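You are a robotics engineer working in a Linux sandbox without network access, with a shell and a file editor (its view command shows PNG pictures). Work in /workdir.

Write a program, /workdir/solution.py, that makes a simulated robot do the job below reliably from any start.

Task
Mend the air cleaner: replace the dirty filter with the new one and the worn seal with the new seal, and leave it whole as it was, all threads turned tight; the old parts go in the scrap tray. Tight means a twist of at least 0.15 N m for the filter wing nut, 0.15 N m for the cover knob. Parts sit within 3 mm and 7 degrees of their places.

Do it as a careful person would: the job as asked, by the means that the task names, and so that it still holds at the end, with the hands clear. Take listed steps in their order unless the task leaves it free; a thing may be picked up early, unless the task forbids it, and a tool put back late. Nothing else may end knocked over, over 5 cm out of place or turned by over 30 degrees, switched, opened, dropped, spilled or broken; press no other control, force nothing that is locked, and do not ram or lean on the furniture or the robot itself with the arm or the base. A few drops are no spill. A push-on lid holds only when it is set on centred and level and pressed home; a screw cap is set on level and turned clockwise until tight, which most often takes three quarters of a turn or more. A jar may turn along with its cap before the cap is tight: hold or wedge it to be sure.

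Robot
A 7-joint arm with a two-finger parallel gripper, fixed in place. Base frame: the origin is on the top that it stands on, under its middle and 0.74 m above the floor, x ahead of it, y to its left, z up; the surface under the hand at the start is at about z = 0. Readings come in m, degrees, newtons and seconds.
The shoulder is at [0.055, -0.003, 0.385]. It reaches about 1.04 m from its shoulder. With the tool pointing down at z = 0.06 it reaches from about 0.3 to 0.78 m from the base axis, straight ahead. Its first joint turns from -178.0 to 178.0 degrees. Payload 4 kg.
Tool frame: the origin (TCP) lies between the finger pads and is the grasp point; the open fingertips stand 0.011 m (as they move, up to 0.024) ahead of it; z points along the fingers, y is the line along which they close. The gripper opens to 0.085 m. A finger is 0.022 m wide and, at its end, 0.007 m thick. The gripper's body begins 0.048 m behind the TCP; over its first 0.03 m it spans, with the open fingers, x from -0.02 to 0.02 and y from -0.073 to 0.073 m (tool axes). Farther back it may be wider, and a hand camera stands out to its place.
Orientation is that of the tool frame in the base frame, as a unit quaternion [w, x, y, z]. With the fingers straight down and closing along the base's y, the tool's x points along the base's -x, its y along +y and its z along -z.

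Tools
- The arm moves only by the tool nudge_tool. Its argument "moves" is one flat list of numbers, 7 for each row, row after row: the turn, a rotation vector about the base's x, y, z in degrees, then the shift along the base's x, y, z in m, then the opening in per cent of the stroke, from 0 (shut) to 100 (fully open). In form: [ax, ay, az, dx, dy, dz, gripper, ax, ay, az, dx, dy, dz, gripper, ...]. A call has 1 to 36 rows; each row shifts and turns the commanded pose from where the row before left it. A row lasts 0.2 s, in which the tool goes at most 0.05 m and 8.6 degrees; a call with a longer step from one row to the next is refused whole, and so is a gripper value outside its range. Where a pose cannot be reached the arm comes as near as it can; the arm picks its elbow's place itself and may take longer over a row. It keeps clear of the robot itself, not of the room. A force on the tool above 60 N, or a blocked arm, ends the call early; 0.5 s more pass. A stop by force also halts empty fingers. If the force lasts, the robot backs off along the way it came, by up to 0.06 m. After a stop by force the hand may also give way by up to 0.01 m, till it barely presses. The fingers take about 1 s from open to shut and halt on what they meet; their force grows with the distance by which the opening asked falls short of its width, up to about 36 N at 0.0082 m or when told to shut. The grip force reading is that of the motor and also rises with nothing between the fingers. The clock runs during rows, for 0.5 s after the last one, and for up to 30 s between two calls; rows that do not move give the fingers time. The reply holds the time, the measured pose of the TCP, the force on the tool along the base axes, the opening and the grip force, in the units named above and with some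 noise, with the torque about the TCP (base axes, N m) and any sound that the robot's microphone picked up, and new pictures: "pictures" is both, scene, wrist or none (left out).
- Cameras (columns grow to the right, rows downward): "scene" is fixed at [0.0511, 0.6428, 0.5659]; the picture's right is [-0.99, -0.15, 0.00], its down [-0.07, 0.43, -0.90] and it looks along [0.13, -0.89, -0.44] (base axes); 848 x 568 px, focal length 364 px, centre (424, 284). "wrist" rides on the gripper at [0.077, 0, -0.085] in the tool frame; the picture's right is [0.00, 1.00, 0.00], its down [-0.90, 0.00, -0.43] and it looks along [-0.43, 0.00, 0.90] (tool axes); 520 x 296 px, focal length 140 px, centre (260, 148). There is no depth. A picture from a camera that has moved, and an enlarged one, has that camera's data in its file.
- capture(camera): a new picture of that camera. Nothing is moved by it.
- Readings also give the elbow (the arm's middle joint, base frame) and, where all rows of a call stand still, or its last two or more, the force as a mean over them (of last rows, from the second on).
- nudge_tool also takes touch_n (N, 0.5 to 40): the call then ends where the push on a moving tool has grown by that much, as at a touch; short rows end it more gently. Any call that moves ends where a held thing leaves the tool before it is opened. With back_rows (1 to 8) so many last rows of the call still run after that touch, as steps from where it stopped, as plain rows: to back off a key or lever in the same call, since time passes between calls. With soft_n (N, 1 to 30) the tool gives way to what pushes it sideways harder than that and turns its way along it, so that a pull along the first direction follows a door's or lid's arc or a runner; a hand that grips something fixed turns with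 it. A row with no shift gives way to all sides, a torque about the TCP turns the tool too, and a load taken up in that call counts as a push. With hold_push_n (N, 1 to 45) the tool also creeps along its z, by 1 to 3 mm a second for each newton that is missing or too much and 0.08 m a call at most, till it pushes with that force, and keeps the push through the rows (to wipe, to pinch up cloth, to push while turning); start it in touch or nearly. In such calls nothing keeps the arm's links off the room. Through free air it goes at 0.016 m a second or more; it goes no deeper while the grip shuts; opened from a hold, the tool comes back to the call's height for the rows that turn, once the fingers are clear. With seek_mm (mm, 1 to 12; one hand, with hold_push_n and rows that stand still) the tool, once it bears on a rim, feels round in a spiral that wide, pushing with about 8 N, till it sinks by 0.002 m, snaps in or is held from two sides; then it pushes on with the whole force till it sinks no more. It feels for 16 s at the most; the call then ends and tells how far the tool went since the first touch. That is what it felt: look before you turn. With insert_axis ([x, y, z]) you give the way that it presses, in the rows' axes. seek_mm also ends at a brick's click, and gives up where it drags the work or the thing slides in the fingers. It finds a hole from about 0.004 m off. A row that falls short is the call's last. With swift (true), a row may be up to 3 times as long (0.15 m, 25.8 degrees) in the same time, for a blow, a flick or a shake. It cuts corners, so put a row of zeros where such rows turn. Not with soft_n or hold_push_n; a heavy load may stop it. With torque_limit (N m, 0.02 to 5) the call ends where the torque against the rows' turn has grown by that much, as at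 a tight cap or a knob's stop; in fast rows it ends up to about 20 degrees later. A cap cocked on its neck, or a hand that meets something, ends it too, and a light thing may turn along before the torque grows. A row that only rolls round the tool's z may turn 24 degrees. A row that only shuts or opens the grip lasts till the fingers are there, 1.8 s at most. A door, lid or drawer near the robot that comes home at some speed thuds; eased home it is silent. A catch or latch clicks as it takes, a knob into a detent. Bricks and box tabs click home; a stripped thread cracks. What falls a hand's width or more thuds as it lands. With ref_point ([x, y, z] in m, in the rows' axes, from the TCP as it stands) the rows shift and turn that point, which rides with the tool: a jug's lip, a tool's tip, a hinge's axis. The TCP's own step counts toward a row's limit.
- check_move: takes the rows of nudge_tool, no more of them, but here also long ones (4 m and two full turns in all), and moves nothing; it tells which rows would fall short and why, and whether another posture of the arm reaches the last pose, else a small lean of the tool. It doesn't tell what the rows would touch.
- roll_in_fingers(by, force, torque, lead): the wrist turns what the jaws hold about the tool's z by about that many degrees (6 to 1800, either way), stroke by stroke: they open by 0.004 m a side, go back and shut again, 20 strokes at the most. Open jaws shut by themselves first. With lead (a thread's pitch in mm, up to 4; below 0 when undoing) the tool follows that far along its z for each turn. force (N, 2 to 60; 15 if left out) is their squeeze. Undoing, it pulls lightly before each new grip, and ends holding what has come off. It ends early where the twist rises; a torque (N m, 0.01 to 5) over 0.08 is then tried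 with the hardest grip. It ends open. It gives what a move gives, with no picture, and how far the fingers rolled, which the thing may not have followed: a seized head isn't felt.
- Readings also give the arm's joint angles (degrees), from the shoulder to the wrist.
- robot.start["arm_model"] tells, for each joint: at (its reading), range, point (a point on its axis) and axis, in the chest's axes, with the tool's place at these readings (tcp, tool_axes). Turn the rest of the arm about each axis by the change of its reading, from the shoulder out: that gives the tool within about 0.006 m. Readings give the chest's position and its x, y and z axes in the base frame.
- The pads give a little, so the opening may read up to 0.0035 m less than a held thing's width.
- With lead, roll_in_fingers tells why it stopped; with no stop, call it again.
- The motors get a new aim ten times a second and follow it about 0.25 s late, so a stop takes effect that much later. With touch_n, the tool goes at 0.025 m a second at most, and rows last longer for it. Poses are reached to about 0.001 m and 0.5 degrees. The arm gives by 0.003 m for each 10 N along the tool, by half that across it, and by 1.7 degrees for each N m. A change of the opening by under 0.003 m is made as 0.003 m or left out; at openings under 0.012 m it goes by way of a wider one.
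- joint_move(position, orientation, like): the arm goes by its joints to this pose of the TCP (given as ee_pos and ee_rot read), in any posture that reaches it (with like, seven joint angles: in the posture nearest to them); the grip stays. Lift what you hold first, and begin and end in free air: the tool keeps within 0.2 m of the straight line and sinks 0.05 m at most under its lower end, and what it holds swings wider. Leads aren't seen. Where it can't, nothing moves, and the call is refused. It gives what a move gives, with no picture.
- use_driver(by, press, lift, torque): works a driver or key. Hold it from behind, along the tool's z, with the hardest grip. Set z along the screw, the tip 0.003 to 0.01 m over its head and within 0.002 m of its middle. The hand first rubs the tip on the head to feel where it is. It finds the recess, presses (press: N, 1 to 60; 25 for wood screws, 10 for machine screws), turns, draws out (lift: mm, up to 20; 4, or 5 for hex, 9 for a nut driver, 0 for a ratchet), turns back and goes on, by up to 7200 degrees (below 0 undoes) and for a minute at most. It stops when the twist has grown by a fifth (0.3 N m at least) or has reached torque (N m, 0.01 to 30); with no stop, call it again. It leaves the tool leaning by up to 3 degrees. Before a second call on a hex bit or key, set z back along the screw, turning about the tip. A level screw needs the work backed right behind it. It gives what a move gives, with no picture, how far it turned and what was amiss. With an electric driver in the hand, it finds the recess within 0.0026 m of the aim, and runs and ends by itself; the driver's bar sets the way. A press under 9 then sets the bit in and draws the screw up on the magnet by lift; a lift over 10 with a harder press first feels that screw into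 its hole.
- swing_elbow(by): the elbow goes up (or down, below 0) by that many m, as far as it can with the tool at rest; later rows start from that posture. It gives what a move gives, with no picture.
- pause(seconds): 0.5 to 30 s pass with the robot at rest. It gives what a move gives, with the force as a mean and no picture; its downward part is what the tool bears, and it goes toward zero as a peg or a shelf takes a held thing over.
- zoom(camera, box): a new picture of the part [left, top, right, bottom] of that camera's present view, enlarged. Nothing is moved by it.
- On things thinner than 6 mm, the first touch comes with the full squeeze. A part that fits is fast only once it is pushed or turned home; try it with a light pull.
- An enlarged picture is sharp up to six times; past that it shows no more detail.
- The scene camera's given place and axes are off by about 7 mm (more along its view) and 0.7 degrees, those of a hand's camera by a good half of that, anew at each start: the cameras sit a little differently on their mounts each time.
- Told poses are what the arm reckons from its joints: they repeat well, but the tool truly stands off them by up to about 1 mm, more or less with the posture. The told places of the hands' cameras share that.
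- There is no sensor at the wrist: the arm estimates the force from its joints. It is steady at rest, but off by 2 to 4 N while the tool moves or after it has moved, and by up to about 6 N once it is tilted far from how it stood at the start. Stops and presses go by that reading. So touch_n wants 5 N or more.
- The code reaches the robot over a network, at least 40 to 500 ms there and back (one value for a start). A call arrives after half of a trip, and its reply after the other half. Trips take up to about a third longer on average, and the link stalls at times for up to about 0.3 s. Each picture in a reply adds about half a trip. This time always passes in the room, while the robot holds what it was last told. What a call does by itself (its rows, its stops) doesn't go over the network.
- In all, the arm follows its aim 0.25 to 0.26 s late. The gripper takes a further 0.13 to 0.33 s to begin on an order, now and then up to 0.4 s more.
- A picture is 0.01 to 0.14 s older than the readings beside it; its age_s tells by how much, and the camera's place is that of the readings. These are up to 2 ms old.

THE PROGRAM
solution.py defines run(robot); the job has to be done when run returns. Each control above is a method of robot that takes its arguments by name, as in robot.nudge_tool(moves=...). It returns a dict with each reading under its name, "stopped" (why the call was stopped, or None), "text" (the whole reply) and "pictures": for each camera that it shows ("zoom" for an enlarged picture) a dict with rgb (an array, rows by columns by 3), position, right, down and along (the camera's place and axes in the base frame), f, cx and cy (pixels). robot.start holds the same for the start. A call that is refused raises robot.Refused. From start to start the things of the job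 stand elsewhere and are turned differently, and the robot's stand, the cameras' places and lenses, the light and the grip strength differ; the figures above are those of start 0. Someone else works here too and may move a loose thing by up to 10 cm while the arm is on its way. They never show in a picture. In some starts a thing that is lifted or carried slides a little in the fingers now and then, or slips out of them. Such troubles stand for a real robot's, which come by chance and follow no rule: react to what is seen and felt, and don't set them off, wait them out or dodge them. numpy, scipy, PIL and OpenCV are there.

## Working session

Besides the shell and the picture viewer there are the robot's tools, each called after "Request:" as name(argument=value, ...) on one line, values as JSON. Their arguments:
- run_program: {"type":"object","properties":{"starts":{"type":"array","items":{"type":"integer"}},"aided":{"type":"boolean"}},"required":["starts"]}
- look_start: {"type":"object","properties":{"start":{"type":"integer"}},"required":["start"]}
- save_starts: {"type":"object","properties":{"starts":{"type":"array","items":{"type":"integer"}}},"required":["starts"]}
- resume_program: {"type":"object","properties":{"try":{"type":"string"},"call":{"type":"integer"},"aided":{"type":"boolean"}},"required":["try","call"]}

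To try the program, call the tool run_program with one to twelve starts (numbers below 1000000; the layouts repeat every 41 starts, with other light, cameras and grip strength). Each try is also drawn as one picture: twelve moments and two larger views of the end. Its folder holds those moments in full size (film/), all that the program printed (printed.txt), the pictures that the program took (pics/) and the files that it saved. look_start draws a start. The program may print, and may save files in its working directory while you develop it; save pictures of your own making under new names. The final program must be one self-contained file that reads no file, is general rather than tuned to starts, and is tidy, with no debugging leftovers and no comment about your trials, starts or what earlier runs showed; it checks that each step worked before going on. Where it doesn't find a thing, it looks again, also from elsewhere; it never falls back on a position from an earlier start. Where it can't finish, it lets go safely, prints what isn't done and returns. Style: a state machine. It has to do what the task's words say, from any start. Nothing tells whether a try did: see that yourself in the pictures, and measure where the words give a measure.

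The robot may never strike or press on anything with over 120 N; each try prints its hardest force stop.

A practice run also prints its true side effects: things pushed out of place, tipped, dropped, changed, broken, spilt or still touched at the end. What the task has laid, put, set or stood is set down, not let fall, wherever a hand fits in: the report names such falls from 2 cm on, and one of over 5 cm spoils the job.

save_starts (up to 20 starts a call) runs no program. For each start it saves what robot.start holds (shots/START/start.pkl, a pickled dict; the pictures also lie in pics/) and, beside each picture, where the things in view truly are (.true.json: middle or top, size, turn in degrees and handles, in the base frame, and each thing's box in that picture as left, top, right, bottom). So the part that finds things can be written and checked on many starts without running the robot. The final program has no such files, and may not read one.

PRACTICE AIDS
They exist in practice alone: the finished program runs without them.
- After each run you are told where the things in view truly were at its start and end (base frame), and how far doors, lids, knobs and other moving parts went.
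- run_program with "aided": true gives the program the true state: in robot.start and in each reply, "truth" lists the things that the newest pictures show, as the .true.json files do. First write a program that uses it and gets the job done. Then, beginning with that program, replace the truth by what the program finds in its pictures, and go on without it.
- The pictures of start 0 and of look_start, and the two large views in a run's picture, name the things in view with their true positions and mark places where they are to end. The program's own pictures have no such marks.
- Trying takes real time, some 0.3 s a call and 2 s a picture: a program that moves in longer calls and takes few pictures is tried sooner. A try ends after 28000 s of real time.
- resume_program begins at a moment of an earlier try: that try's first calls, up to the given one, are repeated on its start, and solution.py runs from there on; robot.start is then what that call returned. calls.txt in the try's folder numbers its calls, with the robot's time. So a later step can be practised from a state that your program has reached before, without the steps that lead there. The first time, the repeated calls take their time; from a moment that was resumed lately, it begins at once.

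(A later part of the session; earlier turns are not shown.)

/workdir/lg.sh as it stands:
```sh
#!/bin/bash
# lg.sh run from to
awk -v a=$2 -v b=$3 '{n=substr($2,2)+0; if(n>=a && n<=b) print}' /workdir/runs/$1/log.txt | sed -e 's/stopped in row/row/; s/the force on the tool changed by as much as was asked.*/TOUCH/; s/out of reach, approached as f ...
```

```bash
cd /workdir; sed -i "s/| cut -c1-190/| sed -e 's\/ \\\\. nudge\/ n\/; s\/j3567\/j\/; s\/torque_limit\/tl\/; s\/the torque grew.*\/TORQUE\/' | cut -c1-170/" lg.sh; ./lg.sh 035_start2 278 300 | grep -v " n 3 "; echo; ./lg.sh 035_start15 284 300 | grep -v " n 3 "
```

```text
 529.1 #278 n 1 [343.5 -29.8 90.0] yaw -81.4 lean 29.5 F [-0.7, 1.7, 1.6] T -0.01 w 71.3 ff 0 j 30 44 7 -150 
 529.1 #279 P [674.2 -314.8 26.4] rel 0 lean 30 cost 0.03
 531.8 #280 n 9 [343.2 -29.5 345.1] yaw -81.3 lean 29.4 F [0.3, 0.8, 2.6] T -0.25 w 71.3 ff 0 j 19 30 64 -120 
 533.8 #281 n 7 [428.4 48.5 345.2] yaw -98.9 lean 0.1 F [-0.2, 0.0, 2.7] T -0.12 w 71.3 ff 0 j 23 -5 63 -99 
 537.1 #282 n 14 [506.2 -77.4 345.0] yaw -10.0 lean -0.3 F [-0.4, 0.0, 2.6] T -0.05 w 71.3 ff 0 j 10 -4 68 4 
 539.7 #283 n 10 [674.1 -315.8 344.5] yaw -26.9 lean 29.6 F [-1.7, 0.3, 1.5] T 0.02 w 71.3 ff 0 j 14 -15 40 11 
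 542.1 #284 n 9 [673.9 -315.3 84.1] yaw -26.9 lean 29.7 F [-0.9, -0.6, 3.4] T -0.05 w 71.3 ff 0 j 2 -18 5 18 
 543.2 #286 M new seal [677.0 -318.2 0.0] d[-1.3 -1.4] yaw -5 sure 0.76 TRUE [0.0 1.2 0.0] tilt 0
 545.0 #287 n 5 [672.9 -317.5 42.6] yaw -27.0 lean 29.6 F [0.6, 0.0, 3.6] T 0.13 w 71.3 ff 0 j 0 -18 1 18 
 547.9 #289 n 6 {'tn': 6} [673.1 -316.0 29.0] yaw -27.1 lean 30.3 F [-1.7, 2.9, 5.0] T -0.25 w 71.6 ff 1 j 0 -18 0 18 
 549.2 #290 n 1 [672.4 -316.1 26.2] yaw -27.0 lean 30.2 F [1.3, 1.3, 1.1] T -0.36 w 40.7 ff 0 j 0 -18 0 19 
 550.8 #291 n 5 [672.3 -315.8 46.6] yaw -27.0 lean 30.3 F [-2.2, 1.4, 1.9] T -0.12 w 40.7 ff 0 j 0 -18 0 18 
 550.8 #292 M held new seal d[-1.0 -0.0 0.0] pitch 0.0 sure 0.00 TRUE [-27.6 57.2 6.8] tilt 0
 550.8 #292 STATE fit new seal
 550.8 #293 P [442.4 -196.2 201.6] rel 0 lean 0 cost 0.00
 553.7 #294 n 10 [672.4 -315.6 202.2] yaw -26.8 lean 30.3 F [0.6, 0.6, 2.6] T -0.17 w 40.7 ff 0 j 7 -17 18 14 
 557.4 #295 n 16 [442.2 -196.1 201.8] yaw -27.0 lean 0.3 F [1.3, 0.7, 2.2] T -0.08 w 40.7 ff 0 j 15 -11 42 11 
 557.4 #296 M base [502.0 -226.7 0.0] d[-0.1 0.1] yaw -0 sure 0.96 TRUE [-1.0 0.7 0.5] tilt 0
 557.4 #297 P [497.9 -224.6 56.4] rel 0 lean 30 cost 0.00
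 559.9 #298 n 8 [497.7 -224.8 201.6] yaw -27.2 lean 29.8 F [0.7, 1.1, 3.7] T -0.29 w 40.7 ff 0 j -3 -19 -4 20 
 561.1 #300 M held new seal d[-0.0 -0.0 0.0] pitch -0.0 sure 0.00 TRUE [72.1 58.6 231.2] tilt 0

 571.0 #284 n 9 [733.2 40.1 184.1] yaw 3.0 lean 29.9 F [-2.1, 0.7, 0.7] T -0.14 w 70.7 ff 0 j 26 -54 21 45 
 572.6 #285 n 5 [733.0 40.3 84.1] yaw 2.9 lean 29.9 F [-0.8, -0.6, 0.7] T -0.04 w 70.7 ff 0 j 7 -60 5 57 
 574.6 #287 M new seal [738.5 39.2 0.0] d[-0.2 -0.4] yaw -34 sure 0.71 TRUE [-1.5 -0.2 0.0] tilt 0
 576.5 #288 n 5 [734.3 38.3 41.9] yaw 3.4 lean 29.9 F [-0.9, -0.4, 1.7] T 0.0 w 70.7 ff 0 j -3 -58 -2 60 
 579.5 #290 n 6 {'tn': 6} [733.6 39.0 27.0] yaw 3.4 lean 29.9 F [-0.6, 0.0, 0.6] T -0.08 w 70.7 ff 0 j -6 -56 -4 60 
 581.5 #291 n 1 [733.6 39.1 26.2] yaw 3.4 lean 30.0 F [-0.6, 1.1, 1.1] T -0.12 w 44.4 ff 2 j -6 -56 -5 60 row 1: the held thing left the tool; the commanded pose is now t
 581.5 #291 text time: 581.5 | ee_pos: [0.7336, 0.0391, 0.0262] | ee_rot: [-0.007, 0.965, 0.029, 0.259] | force: [-0.6, 1.1, 1.1] | mean force: [-0.76, 0.07, 1.31] | torq
 581.5 #291 SETBACK pick_up Setback row 1: the held thing left the tool; the commanded pose is now the measured one
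 581.5 #293 truth [0.738, 0.04, 0.005] 0 [0.0, 0.01] stud [463.0 200.1 0.0]
 581.5 #293 STATE recover new seal
 583.3 #294 n 1 [733.5 39.0 26.4] yaw 3.4 lean 29.9 F [-0.7, 1.1, 1.1] T -0.14 w 66.2 ff 0 j -6 -56 -5 60 
 586.0 #295 n 10 [733.4 39.0 186.1] yaw 3.4 lean 30.0 F [-1.5, 1.4, 1.5] T -0.1 w 66.2 ff 0 j 25 -53 21 44 
 586.0 #295 STATE choose new seal
 586.0 #295 STATE pick_up new seal
 587.2 #296 n 1 [733.3 38.9 186.0] yaw 3.4 lean 30.0 F [-1.5, 1.3, 1.6] T -0.12 w 71.0 ff 0 j 25 -53 21 44 
 587.2 #297 P [733.9 39.0 26.4] rel 0 lean 30 cost 0.00
 589.1 #298 n 5 [733.8 38.3 84.8] yaw 3.4 lean 30.0 F [-1.1, -0.6, 1.1] T -0.01 w 71.0 ff 0 j 6 -59 5 56 
 590.3 #300 M new seal [739.2 39.4 0.0] d[0.8 0.2] yaw -4 sure 0.74 TRUE [-1.2 0.6 0.0] tilt 0
```

```bash
cd /workdir; ./lg.sh 035_start4 124 150 | grep -v " n 3 "; echo;  ./lg.sh 035_start10 118 140 | grep -v " n 3 "
```

```text
 248.3 #124 M held cover d[-0.8 -0.1 0.0] pitch 0.0 sure 0.74 TRUE [-0.7 -0.6 -0.6] tilt 0
 248.3 #124 STATE set_down cover
 248.3 #125 P [519.2 111.7 273.9] rel 69 lean 0 cost 0.16
 255.5 #126 n 30 [519.2 112.1 273.8] yaw 82.8 lean 0.1 F [1.1, 0.8, -1.2] T 0.11 w 40.2 ff 27 j -39 24 61 47 
 257.0 #127 . swing 0 {'by': 0.3} [518.9 112.0 273.8] yaw 82.8 lean 0.1 F [1.1, 1.3, -1.1] T 0.08 w 40.2 ff 27 j -23 13 58 57 oor 
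 257.0 #129 P [530.8 200.2 108.9] rel 0 lean -0 cost 0.03
 258.8 #130 n 12 [526.1 149.9 273.8] yaw 56.4 lean -0.1 F [0.2, 0.5, -1.1] T 0.03 w 29.3 ff 0 j -16 10 59 30 row 6: the held thing left the tool; the commanded pose is no
 258.8 #130 text time: 258.8 | ee_pos: [0.5261, 0.1499, 0.2738] | ee_rot: [0.001, 0.881, 0.472, 0.0] | force: [0.2, 0.5, -1.1] | torque: [-0.08, 0.0, 0.03] | width: 0.029
 258.8 #130 SETBACK set_down Setback row 6: the held thing left the tool; the commanded pose is now the measured one
 258.8 #132 truth [0.537, 0.129, 0.049] 0 [0.0, 0.098] stud [443.9 -383.4 0.0]
 258.8 #132 STATE recover cover
 261.1 #133 n 1 [526.0 149.5 273.8] yaw 56.6 lean 0.1 F [-0.1, 0.3, -0.9] T -0.04 w 60.5 ff 0 j -16 10 59 30 
 261.1 #133 STATE choose cover
 261.1 #133 STATE pick_up cover
 262.3 #134 n 1 [526.0 149.5 273.8] yaw 56.6 lean 0.1 F [-0.2, 0.3, -0.9] T -0.02 w 65.5 ff 0 j -16 10 59 30 
 262.3 #135 P [526.0 149.5 108.8] rel 0 lean 0 cost 0.02
 264.9 #136 n 8 [526.1 149.5 182.4] yaw 17.9 lean -0.1 F [-0.1, 1.3, -0.7] T 0.1 w 65.5 ff 0 j -4 4 45 -3 
 266.1 #138 M cover [537.0 127.7 0.0] d[11.0 -21.8] yaw 3 sure 1.00 TRUE [0.0 1.3 0.0] tilt 0
 266.1 #139 P [537.0 127.7 108.8] rel 15 lean 0 cost 0.15
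 269.2 #141 n 4 [537.3 127.7 182.6] yaw 30.0 lean 0.1 F [1.2, 0.9, -0.4] T 0.1 w 65.5 ff 0 j -8 7 46 9 
 271.6 #144 M cover [536.8 127.7 0.0] d[-0.1 -0.1] yaw 1 sure 0.96 TRUE [0.2 1.3 0.0] tilt 0
 273.3 #145 n 5 [537.1 127.7 128.2] yaw 29.9 lean 0.1 F [1.2, 1.6, -0.2] T 0.09 w 65.5 ff 0 j -7 7 39 8 
 275.1 #146 n 6 {'tn': 6} [536.3 127.8 108.7] yaw 30.0 lean 0.1 F [1.6, 1.4, 0.4] T 0.23 w 65.5 ff 0 j -6 8 36 8 
 277.0 #147 n 1 [536.4 127.8 108.6] yaw 29.9 lean 0.1 F [1.9, 1.6, 0.4] T 0.23 w 39.4 ff 27 j -6 8 36 8 
 278.6 #148 n 5 [536.6 127.7 129.1] yaw 29.9 lean 0.1 F [0.6, 0.7, -1.7] T 0.01 w 39.4 ff 26 j -7 7 39 8 
 278.6 #149 M held cover d[0.6 -0.1 0.0] pitch 0.0 sure 0.77 TRUE [1.6 -0.3 -1.4] tilt 0
 278.6 #149 STATE set_down cover
 278.6 #150 P [519.2 111.7 273.9] rel 69 lean 0 cost 0.16

 263.3 #118 n 6 {'tn': 6} [561.4 -237.8 139.0] yaw -25.4 lean 0.3 F [0.6, -1.2, -1.9] T 0.07 w 60.4 ff 0 j -11 10 48 -7 
 265.2 #119 n 1 [561.5 -237.9 139.5] yaw -25.4 lean 0.3 F [0.5, -1.1, -1.5] T 0.06 w 40.1 ff 36 j -11 10 48 -7 
 267.8 #120 n 9 {'tn': 8} [562.2 -238.1 151.8] yaw -25.4 lean 0.4 F [-0.7, -1.5, -2.9] T -0.02 w 40.1 ff 37 j -11 10 49 -7 
 274.1 #121 n 27 {'tn': 10} [562.1 -237.7 274.6] yaw -25.4 lean 0.4 F [-0.7, -2.7, -1.8] T -0.16 w 40.1 ff 37 j -12 8 66 -5 
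 274.1 #122 M held cover d[0.8 0.2 0.0] pitch -0.0 sure 0.97 TRUE [1.1 0.7 0.4] tilt 0
 274.1 #122 STATE set_down cover
 274.1 #123 P [201.2 -215.6 273.9] rel 0 lean 0 cost 0.00
 280.2 #124 n 24 [210.7 -221.3 274.4] yaw -55.5 lean 0.2 F [1.8, -1.6, -2.1] T -0.15 w 0.0 ff 9 j -3 0 45 0 row 23: the held thing left the tool; the commanded pose is no
 280.2 #124 text time: 280.2 | ee_pos: [0.2107, -0.2213, 0.2744] | ee_rot: [-0.002, 0.885, -0.466, 0.003] | force: [1.8, -1.6, -2.1] | torque: [0.02, 0.39, -0.15] | width
 280.2 #124 SETBACK set_down Setback row 23: the held thing left the tool; the commanded pose is now the measured one
 280.2 #126 truth [0.235, -0.224, 0.049] 0 [0.0, 0.098] stud [561.7 -237.6 0.0]
 280.2 #126 STATE recover cover
 283.1 #127 n 1 [210.8 -221.2 274.5] yaw -55.5 lean 0.1 F [1.6, -1.8, -1.9] T -0.15 w 60.4 ff 0 j -3 0 45 0 
 283.1 #127 STATE choose cover
 283.1 #127 STATE pick_up cover
 284.4 #128 n 1 [210.8 -221.2 274.5] yaw -55.5 lean 0.1 F [1.7, -1.7, -1.8] T -0.15 w 65.2 ff 0 j -3 0 45 0 
 284.4 #129 P [210.8 -221.2 108.8] rel 0 lean 0 cost 1.78
 286.9 #130 n 5 [210.6 -220.6 170.1] yaw -55.9 lean -0.1 F [-0.7, -1.4, 0.0] T 0.0 w 65.2 ff 0 j -1 1 20 -1 
 288.3 #132 M cover [235.1 -224.2 0.0] d[24.3 -3.0] yaw -16 sure 0.95 TRUE [-0.1 0.2 0.0] tilt 0
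 288.3 #133 P [235.1 -224.2 108.8] rel 0 lean 0 cost 0.59
 291.1 #134 n 4 [210.8 -221.4 223.3] yaw -55.9 lean 0.1 F [0.5, -1.4, -0.8] T -0.03 w 65.2 ff 0 j -1 0 33 -1 
 294.2 #136 n 4 [235.1 -224.0 170.8] yaw -52.0 lean 0.1 F [0.1, -1.6, -1.4] T -0.19 w 65.2 ff 0 j -1 2 22 -2 
 295.6 #138 M cover [235.1 -224.0 0.0] d[0.1 0.1] yaw -7 sure 0.95 TRUE [-0.1 0.0 0.0] tilt 0
 297.9 #139 n 5 [234.6 -224.4 128.2] yaw -52.0 lean 0.1 F [0.4, -1.2, -0.7] T -0.07 w 65.2 ff 0 j 0 2 12 -2 
```

```bash
cd /workdir; ./lg.sh 035_start5 412 470 | grep -v " n 3 " | grep -v "M wing nut.*sure 0\.[0-2]"| cut -c1-130; echo; ./lg.sh 035_start15 438 466 | grep -v " n 3 " | cut -c1-130
```

```text
 892.3 #412 n 1 [544.8 -288.8 113.9] yaw -120.6 lean -0.2 F [-0.2, -1.8, 0.0] T 0.07 w 49.8 ff 0 j 3 -4 46 -86 
 896.0 #413 n 13 [544.9 -289.2 114.1] yaw 59.3 lean -0.0 F [-0.3, -0.9, 1.4] T 0.08 w 49.8 ff 0 j -53 55 62 53 
 897.8 #414 n 1 [544.6 -288.9 113.9] yaw 59.2 lean -0.2 F [-0.7, -1.2, 0.8] T 0.05 w 17.1 ff 34 j -53 55 62 53 
 905.0 #415 n 26 {'tl': 0.3} [544.9 -288.4 113.2] yaw -120.9 lean -0.0 F [-0.1, -2.2, -2.9] T 0.11 w 17.1 ff 35 j -13 15 47 -101 
 907.4 #416 n 1 [544.7 -288.4 113.8] yaw -120.9 lean 0.0 F [0.0, -1.3, -0.1] T 0.01 w 49.8 ff 0 j -13 15 47 -101 
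 911.2 #417 n 13 [544.5 -289.4 114.2] yaw 59.2 lean 0.1 F [-0.8, -1.0, -0.2] T 0.1 w 49.8 ff 0 j -58 59 65 51 
 913.0 #418 n 1 [544.9 -288.9 114.2] yaw 59.1 lean 0.1 F [-2.3, 0.0, 0.4] T 0.1 w 17.1 ff 35 j -57 59 65 51 
 914.7 #419 n 26 {'tl': 0.3} [545.2 -288.5 114.2] yaw 42.9 lean 0.1 F [-0.6, -0.3, -1.4] T 0.14 w 17.5 ff 35 j -54 56 63 36 row 5:
 918.7 #420 n 16 {'tl': 0.35} [544.9 -288.8 114.1] yaw 14.0 lean 0.1 F [0.2, -1.6, 0.0] T 0.76 w 18.6 ff 35 j -49 51 60 10 
 920.3 #421 n 1 [544.9 -288.9 114.1] yaw 12.9 lean 0.1 F [0.0, -1.2, -0.4] T 0.1 w 48.6 ff 0 j -48 50 60 9 
 920.3 #421 STATE check wing nut
 922.3 #422 n 6 [544.2 -288.9 186.6] yaw 12.7 lean 0.2 F [0.1, -1.3, -1.1] T 0.03 w 48.6 ff 0 j -52 46 67 12 
 922.3 #423 P [487.2 -254.4 186.3] rel 0 lean 0 cost 0.00
 925.0 #424 n 8 [486.9 -254.3 186.4] yaw -31.1 lean -0.0 F [0.3, -2.3, -1.3] T 0.03 w 48.6 ff 0 j -43 38 55 -31 
 927.0 #425 . swing 0 {'by': 0.3} [487.0 -254.2 186.1] yaw -31.0 lean -0.1 F [0.0, -2.6, -0.3] T -0.01 w 48.6 ff 0 j -17 15 48 -13
 927.0 #426 M base [544.2 -288.8 0.0] d[-0.6 -0.2] yaw -0 sure 0.95 TRUE [-0.2 -1.2 0.5] tilt 0
 927.0 #426 M wing nut [543.5 -288.7 88.0] d[-0.7 0.1] yaw 47 sure 0.39 TRUE [0.5 -1.3 -0.5] tilt 0
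 927.0 #426 M wing nut [544.0 -288.2 91.0] d[-0.2 0.6] yaw 47 sure 0.38 TRUE [-0.0 -1.8 -3.5] tilt 0
 927.0 #426 M wing nut [544.3 -288.0 94.0] d[0.1 0.8] yaw 47 sure 0.33 TRUE [-0.3 -2.0 -6.5] tilt 0
 927.0 #426 M wing nut [545.2 -289.9 97.0] d[1.0 -1.1] yaw 55 sure 0.42 TRUE [-1.2 -0.1 -9.5] tilt 0
 927.0 #426 SETBACK check Setback the wing nut is not to be seen on the cleaner
 927.0 #428 truth [0.544, -0.29, 0.096] 0 [0.088, 0.105] stud [544.2 -288.8 0.0]
 927.0 #428 STATE recover wing nut
 929.5 #429 n 1 [486.9 -254.2 186.0] yaw -31.0 lean -0.1 F [0.1, -2.6, -0.3] T 0.0 w 48.6 ff 0 j -17 15 48 -13 
 929.5 #429 STATE choose wing nut
 929.5 #429 STATE tighten wing nut
 930.6 #430 n 1 [486.9 -254.2 186.0] yaw -31.0 lean -0.1 F [0.0, -2.6, -0.3] T 0.0 w 48.6 ff 0 j -17 15 48 -13 
 930.6 #431 P [486.7 -254.5 186.3] rel 0 lean 0 cost 0.00
 932.3 #433 M base [544.1 -288.8 0.0] d[-0.1 0.0] yaw 0 sure 0.95 TRUE [-0.1 -1.2 0.5] tilt 0
 932.3 #433 M wing nut [543.7 -288.4 88.0] d[-0.4 0.4] yaw 47 sure 0.39 TRUE [0.3 -1.6 -0.5] tilt 0
 932.3 #433 M wing nut [545.4 -289.3 91.0] d[1.2 -0.5] yaw 55 sure 0.40 TRUE [-1.4 -0.7 -3.5] tilt 0
 932.3 #433 M wing nut [543.2 -289.0 94.0] d[-0.9 -0.2] yaw 47 sure 0.38 TRUE [0.8 -1.0 -6.5] tilt 0
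 932.3 #433 M wing nut [545.4 -289.9 97.0] d[1.2 -1.1] yaw 55 sure 0.44 TRUE [-1.4 -0.1 -9.5] tilt 0
 932.3 #433 SETBACK tighten Setback the wing nut is not to be seen on the cleaner
 932.3 #435 truth [0.544, -0.29, 0.096] 0 [0.088, 0.105] stud [544.1 -288.8 0.0]
 932.3 #435 STATE recover wing nut
 934.9 #436 n 1 [486.9 -254.2 186.0] yaw -31.0 lean -0.1 F [0.1, -2.6, -0.3] T 0.0 w 48.6 ff 0 j -17 15 48 -13 
 934.9 #436 STATE choose wing nut
 934.9 #436 STATE tighten wing nut
 935.9 #437 n 1 [486.9 -254.2 186.0] yaw -31.0 lean -0.1 F [0.1, -2.6, -0.3] T 0.0 w 48.6 ff 0 j -17 15 48 -13 
 935.9 #438 P [486.6 -254.5 186.3] rel 0 lean 0 cost 0.00
 937.7 #440 M base [544.1 -288.8 0.0] d[-0.0 -0.0] yaw 0 sure 0.95 TRUE [-0.1 -1.2 0.5] tilt 0
 937.7 #440 M wing nut [543.4 -288.6 88.0] d[-0.7 0.2] yaw 47 sure 0.43 TRUE [0.6 -1.4 -0.5] tilt 0
 937.7 #440 M wing nut [544.7 -289.5 91.0] d[0.6 -0.7] yaw 52 sure 0.36 TRUE [-0.7 -0.5 -3.5] tilt 0
 937.7 #440 M wing nut [543.2 -289.0 94.0] d[-0.9 -0.2] yaw 47 sure 0.42 TRUE [0.8 -1.0 -6.5] tilt 0
 937.7 #440 M wing nut [545.2 -289.9 97.0] d[1.1 -1.1] yaw 55 sure 0.47 TRUE [-1.2 -0.1 -9.5] tilt 0
 942.0 #441 n 14 [543.4 -288.8 189.8] yaw 54.6 lean -0.0 F [-0.9, -0.9, 0.6] T 0.05 w 48.6 ff 0 j -37 33 62 62 
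 943.8 #442 . swing 0 {'by': 0.3} [543.6 -288.7 190.1] yaw 54.6 lean -0.1 F [-0.7, -1.5, -0.8] T 0.05 w 48.6 ff 0 j -15 13 57 75 o
 948.4 #445 n 5 [544.8 -288.9 142.5] yaw 54.5 lean 0.2 F [-0.6, -0.9, -0.3] T 0.15 w 48.6 ff 0 j -14 14 50 74 
 950.7 #446 n 7 {'tn': 6} [544.0 -288.8 117.1] yaw 54.5 lean 0.1 F [-1.7, -0.5, -0.2] T 0.1 w 48.6 ff 0 j -14 15 47 74 
 952.5 #447 n 1 [544.3 -289.2 117.7] yaw 54.5 lean 0.2 F [-1.9, -0.4, -0.1] T 0.11 w 18.6 ff 34 j -14 15 47 74 
 954.7 #448 n 25 {'tl': 0.3} [544.5 -288.6 117.1] yaw 22.3 lean 0.1 F [0.1, -1.1, -0.3] T 0.16 w 17.5 ff 34 j -6 6 47 48 row 7: TO
 959.5 #449 n 16 {'tl': 0.35} [544.3 -288.3 117.3] yaw -6.3 lean 0.1 F [-1.7, -2.2, 0.2] T 0.8 w 18.6 ff 34 j 1 -1 47 25 
 961.1 #450 n 1 [544.0 -289.0 117.4] yaw -7.9 lean 0.1 F [-1.3, -2.5, -0.3] T 0.0 w 48.6 ff 0 j 1 -2 47 24 
 961.1 #450 STATE check wing nut
 963.1 #451 n 6 [544.0 -288.8 187.0] yaw -7.9 lean 0.2 F [-1.2, -0.2, -0.1] T 0.06 w 48.6 ff 0 j 1 -1 55 24 
 963.1 #452 P [486.7 -254.3 186.3] rel 0 lean 0 cost 0.00
 965.5 #453 n 6 [486.5 -254.5 186.9] yaw -31.2 lean 0.2 F [-0.4, -1.4, -0.8] T 0.08 w 48.6 ff 0 j 7 -7 46 5 
 965.5 #454 M base [543.6 -288.5 0.0] d[-0.6 0.1] yaw -0 sure 0.95 TRUE [0.4 -0.5 0.5] tilt 0
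 965.5 #454 M wing nut [544.2 -288.6 88.0] d[0.6 -0.2] yaw 31 sure 0.42 TRUE [-0.2 -0.4 -0.5] tilt 0
 965.5 #454 M wing nut [544.4 -288.8 91.0] d[0.8 -0.4] yaw 32 sure 0.38 TRUE [-0.4 -0.2 -3.5] tilt 0
 965.5 #454 M wing nut [543.6 -288.0 94.0] d[0.0 0.5] yaw 27 sure 0.35 TRUE [0.4 -1.0 -6.5] tilt 0
 965.5 #454 M wing nut [544.4 -289.7 97.0] d[0.8 -1.3] yaw 34 sure 0.42 TRUE [-0.4 0.7 -9.5] tilt 0
 965.5 #454 SETBACK check Setback the wing nut is not to be seen on the cleaner
 965.5 #456 truth [0.544, -0.289, 0.096] 0 [0.088, 0.105] stud [543.6 -288.5 0.0]
 965.5 #456 STATE recover wing nut
 968.0 #457 n 1 [486.7 -254.7 186.8] yaw -31.1 lean 0.3 F [-0.2, -1.5, -0.8] T 0.07 w 48.6 ff 0 j 7 -7 46 5 
 968.0 #457 STATE choose wing nut
 968.0 #457 STATE tighten wing nut
 969.0 #458 n 1 [486.7 -254.7 186.8] yaw -31.1 lean 0.3 F [-0.2, -1.6, -0.8] T 0.07 w 48.6 ff 0 j 7 -7 46 5 
 969.0 #459 P [486.0 -254.1 186.3] rel 0 lean 0 cost 0.00
 970.8 #461 M base [543.7 -288.2 0.0] d[0.1 0.2] yaw -0 sure 0.96 TRUE [0.3 -0.8 0.5] tilt 0
 970.8 #461 M wing nut [544.0 -288.0 88.0] d[0.3 0.3] yaw 29 sure 0.47 TRUE [0.0 -1.0 -0.5] tilt 0
 970.8 #461 M wing nut [543.1 -288.2 91.0] d[-0.6 0.0] yaw 28 sure 0.38 TRUE [0.9 -0.8 -3.5] tilt 0
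 970.8 #461 M wing nut [545.1 -289.1 94.0] d[1.4 -0.8] yaw 34 sure 0.30 TRUE [-1.1 0.1 -6.5] tilt 0
 970.8 #461 M wing nut [542.5 -288.6 97.0] d[-1.2 -0.4] yaw 27 sure 0.36 TRUE [1.5 -0.4 -9.5] tilt 0
 974.2 #462 n 10 [543.8 -288.5 189.8] yaw 28.7 lean -0.2 F [-1.0, -1.1, -0.4] T 0.07 w 48.6 ff 0 j -7 7 56 54 
 976.0 #463 n 5 [543.4 -288.6 142.4] yaw 28.6 lean -0.2 F [-0.6, -0.3, 0.0] T 0.08 w 48.6 ff 0 j -7 7 50 54 
 978.4 #464 n 8 {'tn': 6} [543.6 -288.3 117.6] yaw 28.6 lean -0.2 F [-0.7, -1.0, 0.6] T 0.15 w 48.6 ff 0 j -7 7 47 53 
 980.2 #465 n 1 [543.8 -288.7 117.6] yaw 28.6 lean -0.1 F [0.2, -2.3, 0.5] T 0.15 w 18.6 ff 35 j -7 7 47 53 
 982.3 #466 n 21 {'tl': 0.3} [543.7 -288.5 117.1] yaw -0.3 lean 0.1 F [0.0, -0.9, -0.1] T 0.28 w 17.9 ff 35 j 0 0 46 31 row 7: TOR
 986.3 #467 n 16 {'tl': 0.35} [544.1 -288.3 117.4] yaw -28.9 lean 0.1 F [-1.2, -1.0, -1.3] T 0.83 w 18.6 ff 35 j 7 -8 47 8 
 987.9 #468 n 1 [544.0 -288.3 117.3] yaw -30.5 lean 0.0 F [-0.9, -1.1, -1.1] T 0.11 w 48.6 ff 0 j 7 -8 47 6 
 987.9 #468 STATE check wing nut
 989.9 #469 n 6 [543.5 -288.3 186.4] yaw -30.5 lean 0.1 F [-0.3, -1.1, -0.7] T -0.04 w 48.6 ff 0 j 8 -7 55 6 
 989.9 #470 P [486.3 -254.0 186.3] rel 0 lean 0 cost 0.00

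 875.2 #438 n 1 [462.2 199.0 115.0] yaw -63.8 lean 0.1 F [-0.8, -1.2, 0.7] T -0.01 w 49.2 ff 0 j 26 -32 35 -60 
 878.4 #439 n 13 [461.8 198.7 115.1] yaw 116.8 lean 0.1 F [0.3, 0.6, 1.7] T -0.02 w 49.2 ff 0 j -20 26 33 67 
 880.0 #440 n 1 [462.1 199.3 115.1] yaw 116.7 lean 0.1 F [-1.1, -1.0, 1.1] T 0.06 w 17.0 ff 45 j -20 26 33 67 
 885.9 #441 n 26 {'tl': 0.3} [461.9 199.3 114.6] yaw -63.6 lean 0.1 F [0.8, 0.7, 0.6] T 0.09 w 17.0 ff 44 j 26 -32 35 -60 
 887.3 #442 n 1 [461.9 199.3 114.6] yaw -63.6 lean 0.1 F [0.5, 0.2, 0.5] T 0.04 w 49.2 ff 0 j 26 -32 35 -60 
 890.5 #443 n 13 [462.4 199.4 114.1] yaw 116.7 lean -0.1 F [-0.6, -0.3, 1.5] T 0.01 w 49.2 ff 0 j -19 25 33 67 
 892.1 #444 n 1 [462.1 199.1 115.0] yaw 116.4 lean -0.1 F [-0.6, 1.5, 0.1] T 0.01 w 17.0 ff 45 j -19 25 33 67 
 893.8 #445 n 26 {'tl': 0.3} [462.0 199.1 115.0] yaw 95.6 lean 0.0 F [-0.6, 0.9, 1.7] T -0.22 w 17.0 ff 45 j -14 18 32 52 row 5: T
 896.1 #446 n 16 {'tl': 0.35} [462.0 199.2 115.0] yaw 90.2 lean 0.2 F [-0.3, -1.2, 1.1] T -0.03 w 17.8 ff 44 j -13 17 32 48 row 5:
 897.5 #447 n 1 [462.0 199.2 115.0] yaw 90.2 lean 0.2 F [0.0, -1.3, 0.9] T -0.07 w 49.6 ff 0 j -13 17 32 48 
 897.5 #447 STATE check wing nut
 899.6 #448 n 6 [462.1 199.6 186.5] yaw 90.2 lean 0.2 F [0.3, -0.4, 0.9] T 0.0 w 49.6 ff 0 j -16 14 42 51 
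 899.6 #449 P [402.0 169.5 186.3] rel 0 lean 0 cost 0.00
 902.6 #450 n 11 [401.7 169.1 186.2] yaw 26.3 lean -0.0 F [1.6, 0.5, -0.6] T -0.04 w 49.6 ff 0 j 0 0 34 1 
 902.6 #451 M base [463.7 199.6 0.0] d[1.7 0.4] yaw -0 sure 0.95 TRUE [-1.7 -0.6 0.5] tilt 0
 902.6 #451 M wing nut [463.0 199.7 88.0] d[-0.6 0.0] yaw -66 sure 0.40 TRUE [-1.0 -0.7 -0.5] tilt 0
 902.6 #451 M wing nut [463.3 200.0 91.0] d[-0.4 0.3] yaw -65 sure 0.33 TRUE [-1.3 -1.0 -3.5] tilt 0
 902.6 #451 M wing nut [464.2 199.2 94.0] d[0.6 -0.4] yaw -65 sure 0.36 TRUE [-2.2 -0.2 -6.5] tilt 0
 902.6 #451 M wing nut [464.8 198.6 97.0] d[1.1 -1.1] yaw -65 sure 0.31 TRUE [-2.8 0.4 -9.5] tilt 0
 902.6 #451 SETBACK check Setback the wing nut is not to be seen on the cleaner
 902.6 #453 truth [0.462, 0.199, 0.096] 0 [0.088, 0.105] stud [463.7 199.6 0.0]
 902.6 #453 STATE recover wing nut
 904.3 #454 n 1 [402.0 169.2 186.1] yaw 26.5 lean -0.0 F [1.7, 0.5, -0.6] T -0.04 w 49.6 ff 0 j 0 0 34 1 
 904.3 #454 STATE choose wing nut
 904.3 #454 STATE tighten wing nut
 905.1 #455 n 1 [402.0 169.2 186.1] yaw 26.5 lean -0.0 F [1.7, 0.5, -0.6] T -0.04 w 49.6 ff 0 j 0 0 34 1 
 905.1 #456 P [403.6 169.9 186.3] rel 0 lean 0 cost 0.00
 906.6 #458 M base [463.3 199.7 0.0] d[-0.3 0.1] yaw -0 sure 0.95 TRUE [-1.3 -0.7 0.5] tilt 0
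 906.6 #458 M wing nut [462.6 200.2 88.0] d[-0.7 0.4] yaw -64 sure 0.47 TRUE [-0.6 -1.2 -0.5] tilt 0
 906.6 #458 M wing nut [462.9 200.5 91.0] d[-0.5 0.8] yaw -66 sure 0.35 TRUE [-0.9 -1.5 -3.5] tilt 0
 906.6 #458 M wing nut [463.8 199.5 94.0] d[0.5 -0.2] yaw -65 sure 0.33 TRUE [-1.8 -0.5 -6.5] tilt 0
 906.6 #458 M wing nut [463.1 201.0 97.0] d[-0.3 1.3] yaw -64 sure 0.31 TRUE [-1.1 -2.0 -9.5] tilt 0
 910.5 #459 n 14 [463.7 199.5 190.1] yaw 115.8 lean -0.2 F [-0.6, -0.7, 1.4] T -0.12 w 49.6 ff 0 j -24 21 44 70 
 912.1 #460 n 5 [463.4 199.2 141.9] yaw 115.7 lean -0.2 F [-1.1, -1.3, 0.3] T 0.24 w 49.6 ff 0 j -21 24 37 67 
 915.4 #462 n 7 {'tn': 6} [463.0 199.9 117.7] yaw 115.7 lean -0.2 F [-0.6, 0.4, 2.2] T 0.06 w 49.6 ff 0 j -20 25 34 66 
 917.3 #463 n 1 [462.1 199.7 121.8] yaw 115.8 lean -0.2 F [-5.1, -2.7, 9.5] T 0.05 w 5.6 ff 44 j -20 25 35 66 
 917.3 #463 SETBACK tighten Setback the fingers missed the wing nut
 917.3 #465 truth [0.462, 0.2, 0.096] 0 [0.088, 0.105] stud [463.3 199.7 0.0]
 917.3 #465 STATE recover wing nut
 919.5 #466 n 1 [462.1 199.7 121.8] yaw 115.8 lean -0.2 F [-1.0, -0.7, 1.1] T 0.02 w 48.8 ff 0 j -20 25 35 66 
```

```bash
cd /workdir; ./lg.sh 035_start11 348 378 | grep -v " n 3 " | cut -c1-400; echo; ./lg.sh 035_start11 478 497 | grep -v " n 3 " | cut -c1-130; grep -A1 "seek_mm" runs/035_start11/log.txt | cut -c1-1000 | head -4
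```

```text
 798.8 #348 M wing nut [291.1 -239.8 0.0] d[0.3 0.2] yaw -69 sure 0.79 TRUE [-0.1 -0.2 0.5] tilt 0
 801.6 #349 n 5 [291.2 -240.3 49.3] yaw -69.4 lean -0.2 F [0.6, -1.4, 2.0] T 0.0 w 54.0 ff 0 j 0 -11 4 -11 
 803.9 #350 n 7 {'tn': 6} [291.1 -239.7 25.7] yaw -69.4 lean -0.1 F [-0.4, -2.0, 1.2] T -0.16 w 54.0 ff 0 j 0 -11 1 -11 
 805.9 #351 n 1 [291.1 -239.6 25.8] yaw -69.4 lean -0.1 F [-0.4, -2.0, 1.2] T -0.16 w 18.7 ff 25 j 0 -11 1 -11 
 807.9 #352 n 5 [291.0 -239.6 46.0] yaw -69.4 lean -0.1 F [-1.0, -0.7, -0.5] T -0.16 w 18.7 ff 25 j 0 -11 4 -11 
 807.9 #353 M held wing nut d[-1.1 -0.4 0.0] pitch 0.0 sure 0.98 TRUE [-0.9 -0.1 -1.3] tilt 0
 807.9 #353 STATE fit wing nut
 807.9 #354 P [533.7 -184.3 191.1] rel 0 lean 0 cost 0.00
 812.1 #355 n 10 [290.5 -239.6 191.6] yaw -69.4 lean -0.3 F [-1.4, -0.4, -1.1] T -0.1 w 18.7 ff 24 j 8 -7 31 -15 
 816.2 #356 n 16 [533.3 -184.0 191.1] yaw -21.0 lean -0.1 F [-1.5, -1.5, 0.6] T -0.07 w 18.7 ff 25 j -2 2 49 -1 
 816.2 #357 M base [596.2 -208.7 0.0] d[0.1 -0.2] yaw 0 sure 0.86 TRUE [-1.2 0.7 0.5] tilt 0
 821.4 #358 n 17 [597.0 -207.5 191.4] yaw 68.8 lean 0.0 F [-1.5, -0.3, 0.1] T -0.13 w 18.7 ff 25 j -26 23 60 74 
 821.4 #359 M held wing nut d[-0.2 -0.1 0.0] pitch -0.0 sure 0.94 TRUE [0.6 -0.5 -1.1] tilt 0
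 824.1 #360 n 5 [596.8 -207.7 167.1] yaw 68.8 lean 0.0 F [-1.4, -1.7, 1.7] T 0.05 w 18.7 ff 25 j -25 23 57 73 
 826.2 #361 n 17 {'tn': 6} [596.7 -207.7 160.7] yaw 68.7 lean 0.0 F [-2.2, -0.9, 1.0] T -0.17 w 18.7 ff 25 j -25 23 57 73 row 6: TOUCH
 828.1 #362 n 21 {'tn': 6} [596.7 -207.9 160.7] yaw 68.7 lean 0.0 F [-2.2, -0.7, 1.0] T -0.13 w 18.7 ff 25 j -25 23 57 73 row 4: TOUCH
 828.1 #362 SETBACK fit Setback the wing nut does not go on
 828.1 #364 truth [0.597, -0.208, 0.144] 0 [0.135, 0.153] stud [596.2 -208.7 0.0]
 828.1 #364 STATE recover wing nut
 831.6 #365 n 6 [596.7 -207.5 191.3] yaw 68.8 lean -0.0 F [-0.8, -1.3, 0.7] T -0.16 w 18.7 ff 24 j -26 22 60 74 
 831.6 #365 STATE fit wing nut
 831.6 #366 P [533.7 -184.4 191.1] rel 0 lean 0 cost 0.00
 836.5 #367 n 17 [533.4 -183.8 191.5] yaw -21.1 lean 0.0 F [-0.7, -0.3, -0.3] T -0.09 w 18.7 ff 25 j -2 2 49 -1 
 838.0 #369 M base [596.3 -208.7 0.0] d[0.1 0.0] yaw -0 sure 0.85 TRUE [-1.3 0.7 0.5] tilt 0
 843.4 #370 n 18 [597.4 -207.5 191.1] yaw 68.6 lean -0.0 F [-2.8, -0.3, 1.2] T -0.15 w 18.7 ff 25 j -24 22 59 74 
 843.4 #371 M held wing nut d[0.1 0.0 0.0] pitch 0.0 sure 0.92 TRUE [1.2 0.1 -1.3] tilt 1
 846.1 #372 n 5 [597.4 -207.8 167.0] yaw 68.5 lean -0.0 F [-0.6, -0.9, 0.2] T 0.01 w 18.7 ff 25 j -25 23 57 73 
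 848.3 #373 n 17 {'tn': 6} [596.9 -208.4 161.3] yaw 68.6 lean -0.1 F [0.7, -0.8, 0.3] T 0.08 w 18.7 ff 25 j -25 24 56 73 row 6: TOUCH
 850.1 #374 n 21 {'tn': 6} [596.7 -208.5 161.0] yaw 68.6 lean -0.1 F [-0.2, -0.6, 0.1] T 0.07 w 18.7 ff 25 j -25 24 56 73 row 4: TOUCH
 855.3 #375 text time: 855.3 | ee_pos: [0.5948, -0.2077, 0.1204] | ee_rot: [-0.001, 0.827, 0.563, -0.002] | force: [0.3, -1.4, 1.6] | mean force: [-1.45, -0.36, 2.94] | t
 856.9 #376 STATE tighten wing nut
 862.9 #377 n 25 {'tl': 0.3} [595.1 -209.0 119.8] yaw -111.1 lean -0.1 F [-1.3, -0.7, 3.4] T -0.06 w 18.7 ff 24 j 21 -22 51 -73 
 865.0 #378 n 1 [595.1 -209.0 119.7] yaw -111.2 lean -0.1 F [0.6, -2.8, 0.2] T -0.06 w 48.7 ff 0 j 21 -22 51 -73 

1108.7 #478 M held knob d[-4.1 -0.3 1.7] pitch -3.0 sure 0.94 TRUE [-1.8 -0.2 -0.2] tilt 0
1108.7 #478 STATE fit knob
1108.7 #479 P [535.7 -184.9 199.2] rel 0 lean 0 cost 0.00
1113.1 #480 n 10 [392.1 -291.7 200.0] yaw -41.5 lean 0.2 F [-0.6, -0.1, -1.7] T -0.2 w 29.3 ff 25 j -9 7 43 -6 
1116.5 #481 n 12 [535.9 -184.8 199.4] yaw -21.5 lean 0.1 F [-0.2, -1.9, 0.4] T 0.02 w 29.3 ff 25 j -13 10 50 -8 
1116.5 #482 M cover [597.9 -209.0 30.0] d[-0.2 0.2] yaw 0 sure 0.95 TRUE [-0.9 0.0 0.0] tilt 0
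1121.8 #483 n 18 [599.6 -207.9 199.7] yaw 68.7 lean 3.0 F [-1.4, -1.2, 0.3] T -0.01 w 29.3 ff 25 j -37 29 63 71 
1125.4 #485 . swing 0 {'by': 0.3} [599.8 -207.0 199.4] yaw 68.5 lean 3.0 F [-0.8, 0.0, -0.4] T -0.21 w 29.3 ff 25 j -14 9 58 84 oo
1126.9 #487 M held knob d[-0.1 -0.0 0.0] pitch 0.0 sure 0.91 TRUE [2.7 -0.2 -1.8] tilt 3
1129.7 #488 n 5 [599.3 -207.0 174.5] yaw 68.5 lean 3.0 F [-1.4, -1.0, 1.4] T -0.04 w 29.3 ff 26 j -14 9 55 84 
1131.5 #489 n 4 {'tn': 6} [599.2 -207.1 171.0] yaw 68.5 lean 3.0 F [-0.7, -0.2, 0.3] T -0.07 w 29.3 ff 25 j -14 9 55 84 
1133.9 #490 n 8 {'tn': 5} [599.4 -207.4 169.0] yaw 68.5 lean 3.0 F [-1.0, -0.4, 1.0] T -0.08 w 29.3 ff 25 j -14 9 55 84 row 7: TOU
1133.9 #490 STATE tighten knob
1140.7 #491 n 25 {'tl': 0.3} [595.9 -211.5 169.5] yaw -111.3 lean 3.5 F [-1.9, -3.1, 4.9] T -0.07 w 29.3 ff 25 j 34 -27 58 -71 
1142.8 #492 n 1 [595.9 -211.1 169.4] yaw -111.3 lean 3.5 F [-0.9, -1.4, 1.3] T -0.04 w 49.9 ff 0 j 34 -27 58 -71 
1146.7 #493 n 13 [597.9 -209.6 166.1] yaw 69.1 lean -0.0 F [-0.5, -0.7, -0.1] T -0.01 w 49.9 ff 0 j -39 36 61 65 
1148.8 #494 n 1 [597.2 -208.5 165.5] yaw 69.0 lean -0.0 F [-1.7, -0.8, -0.4] T 0.03 w 0.0 ff 18 j -39 36 61 65 
1148.8 #494 SETBACK tighten Setback the fingers missed the knob
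1148.8 #496 truth [0.604, -0.501, 0.013] 67 [-0.008, 0.035] stud [597.6 -209.2 0.0]
1148.8 #496 STATE recover knob
1152.2 #497 n 1 [597.2 -208.5 165.5] yaw 69.0 lean -0.0 F [-1.7, -0.8, -0.4] T 0.03 w 50.4 ff 0 j -39 36 61 65 
 855.3 #375   . nudge 3 {'hold_push_n': 8, 'seek_mm': 3, 'insert_axis': [0, 0, -1]} [594.8 -207.7 120.4] yaw 68.5 lean -0.1 F [0.3, -1.4, 1.6] T 0.05 w 18.7 ff 26 j3567 -23 25 52 72 stopped in row 3: it sank and bears again, or is held from two sides; the commanded pose is now the measured o 
 855.3 #375    text time: 855.3 | ee_pos: [0.5948, -0.2077, 0.1204] | ee_rot: [-0.001, 0.827, 0.563, -0.002] | force: [0.3, -1.4, 1.6] | mean force: [-1.45, -0.36, 2.94] | torque: [0.31, 0.0, 0.05] | width: 0.0187 | finger_force: 25.5 | joint angles: [-33.6, 56.2, -23.8, 76.9, 25.1, 52.3, 72.3] | elbow: [0.3471, -0.198, 0.6208] | joints allow a turn about the tool's z of: [300.0, -120.0] | the tool went since the first touch: [-0.0022, 0.0007, -0.0408] | chest position: [-0.0002, -0.0001, 0.3849] | chest axes: [[1.0, 0.0, 0.0], [0.0, 1.0, 0.0], [0.0, 0.0, 1.0]] | stopped in row 3: it sank and bears again, or is held from two sides; the commanded pose is now the measured one
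```

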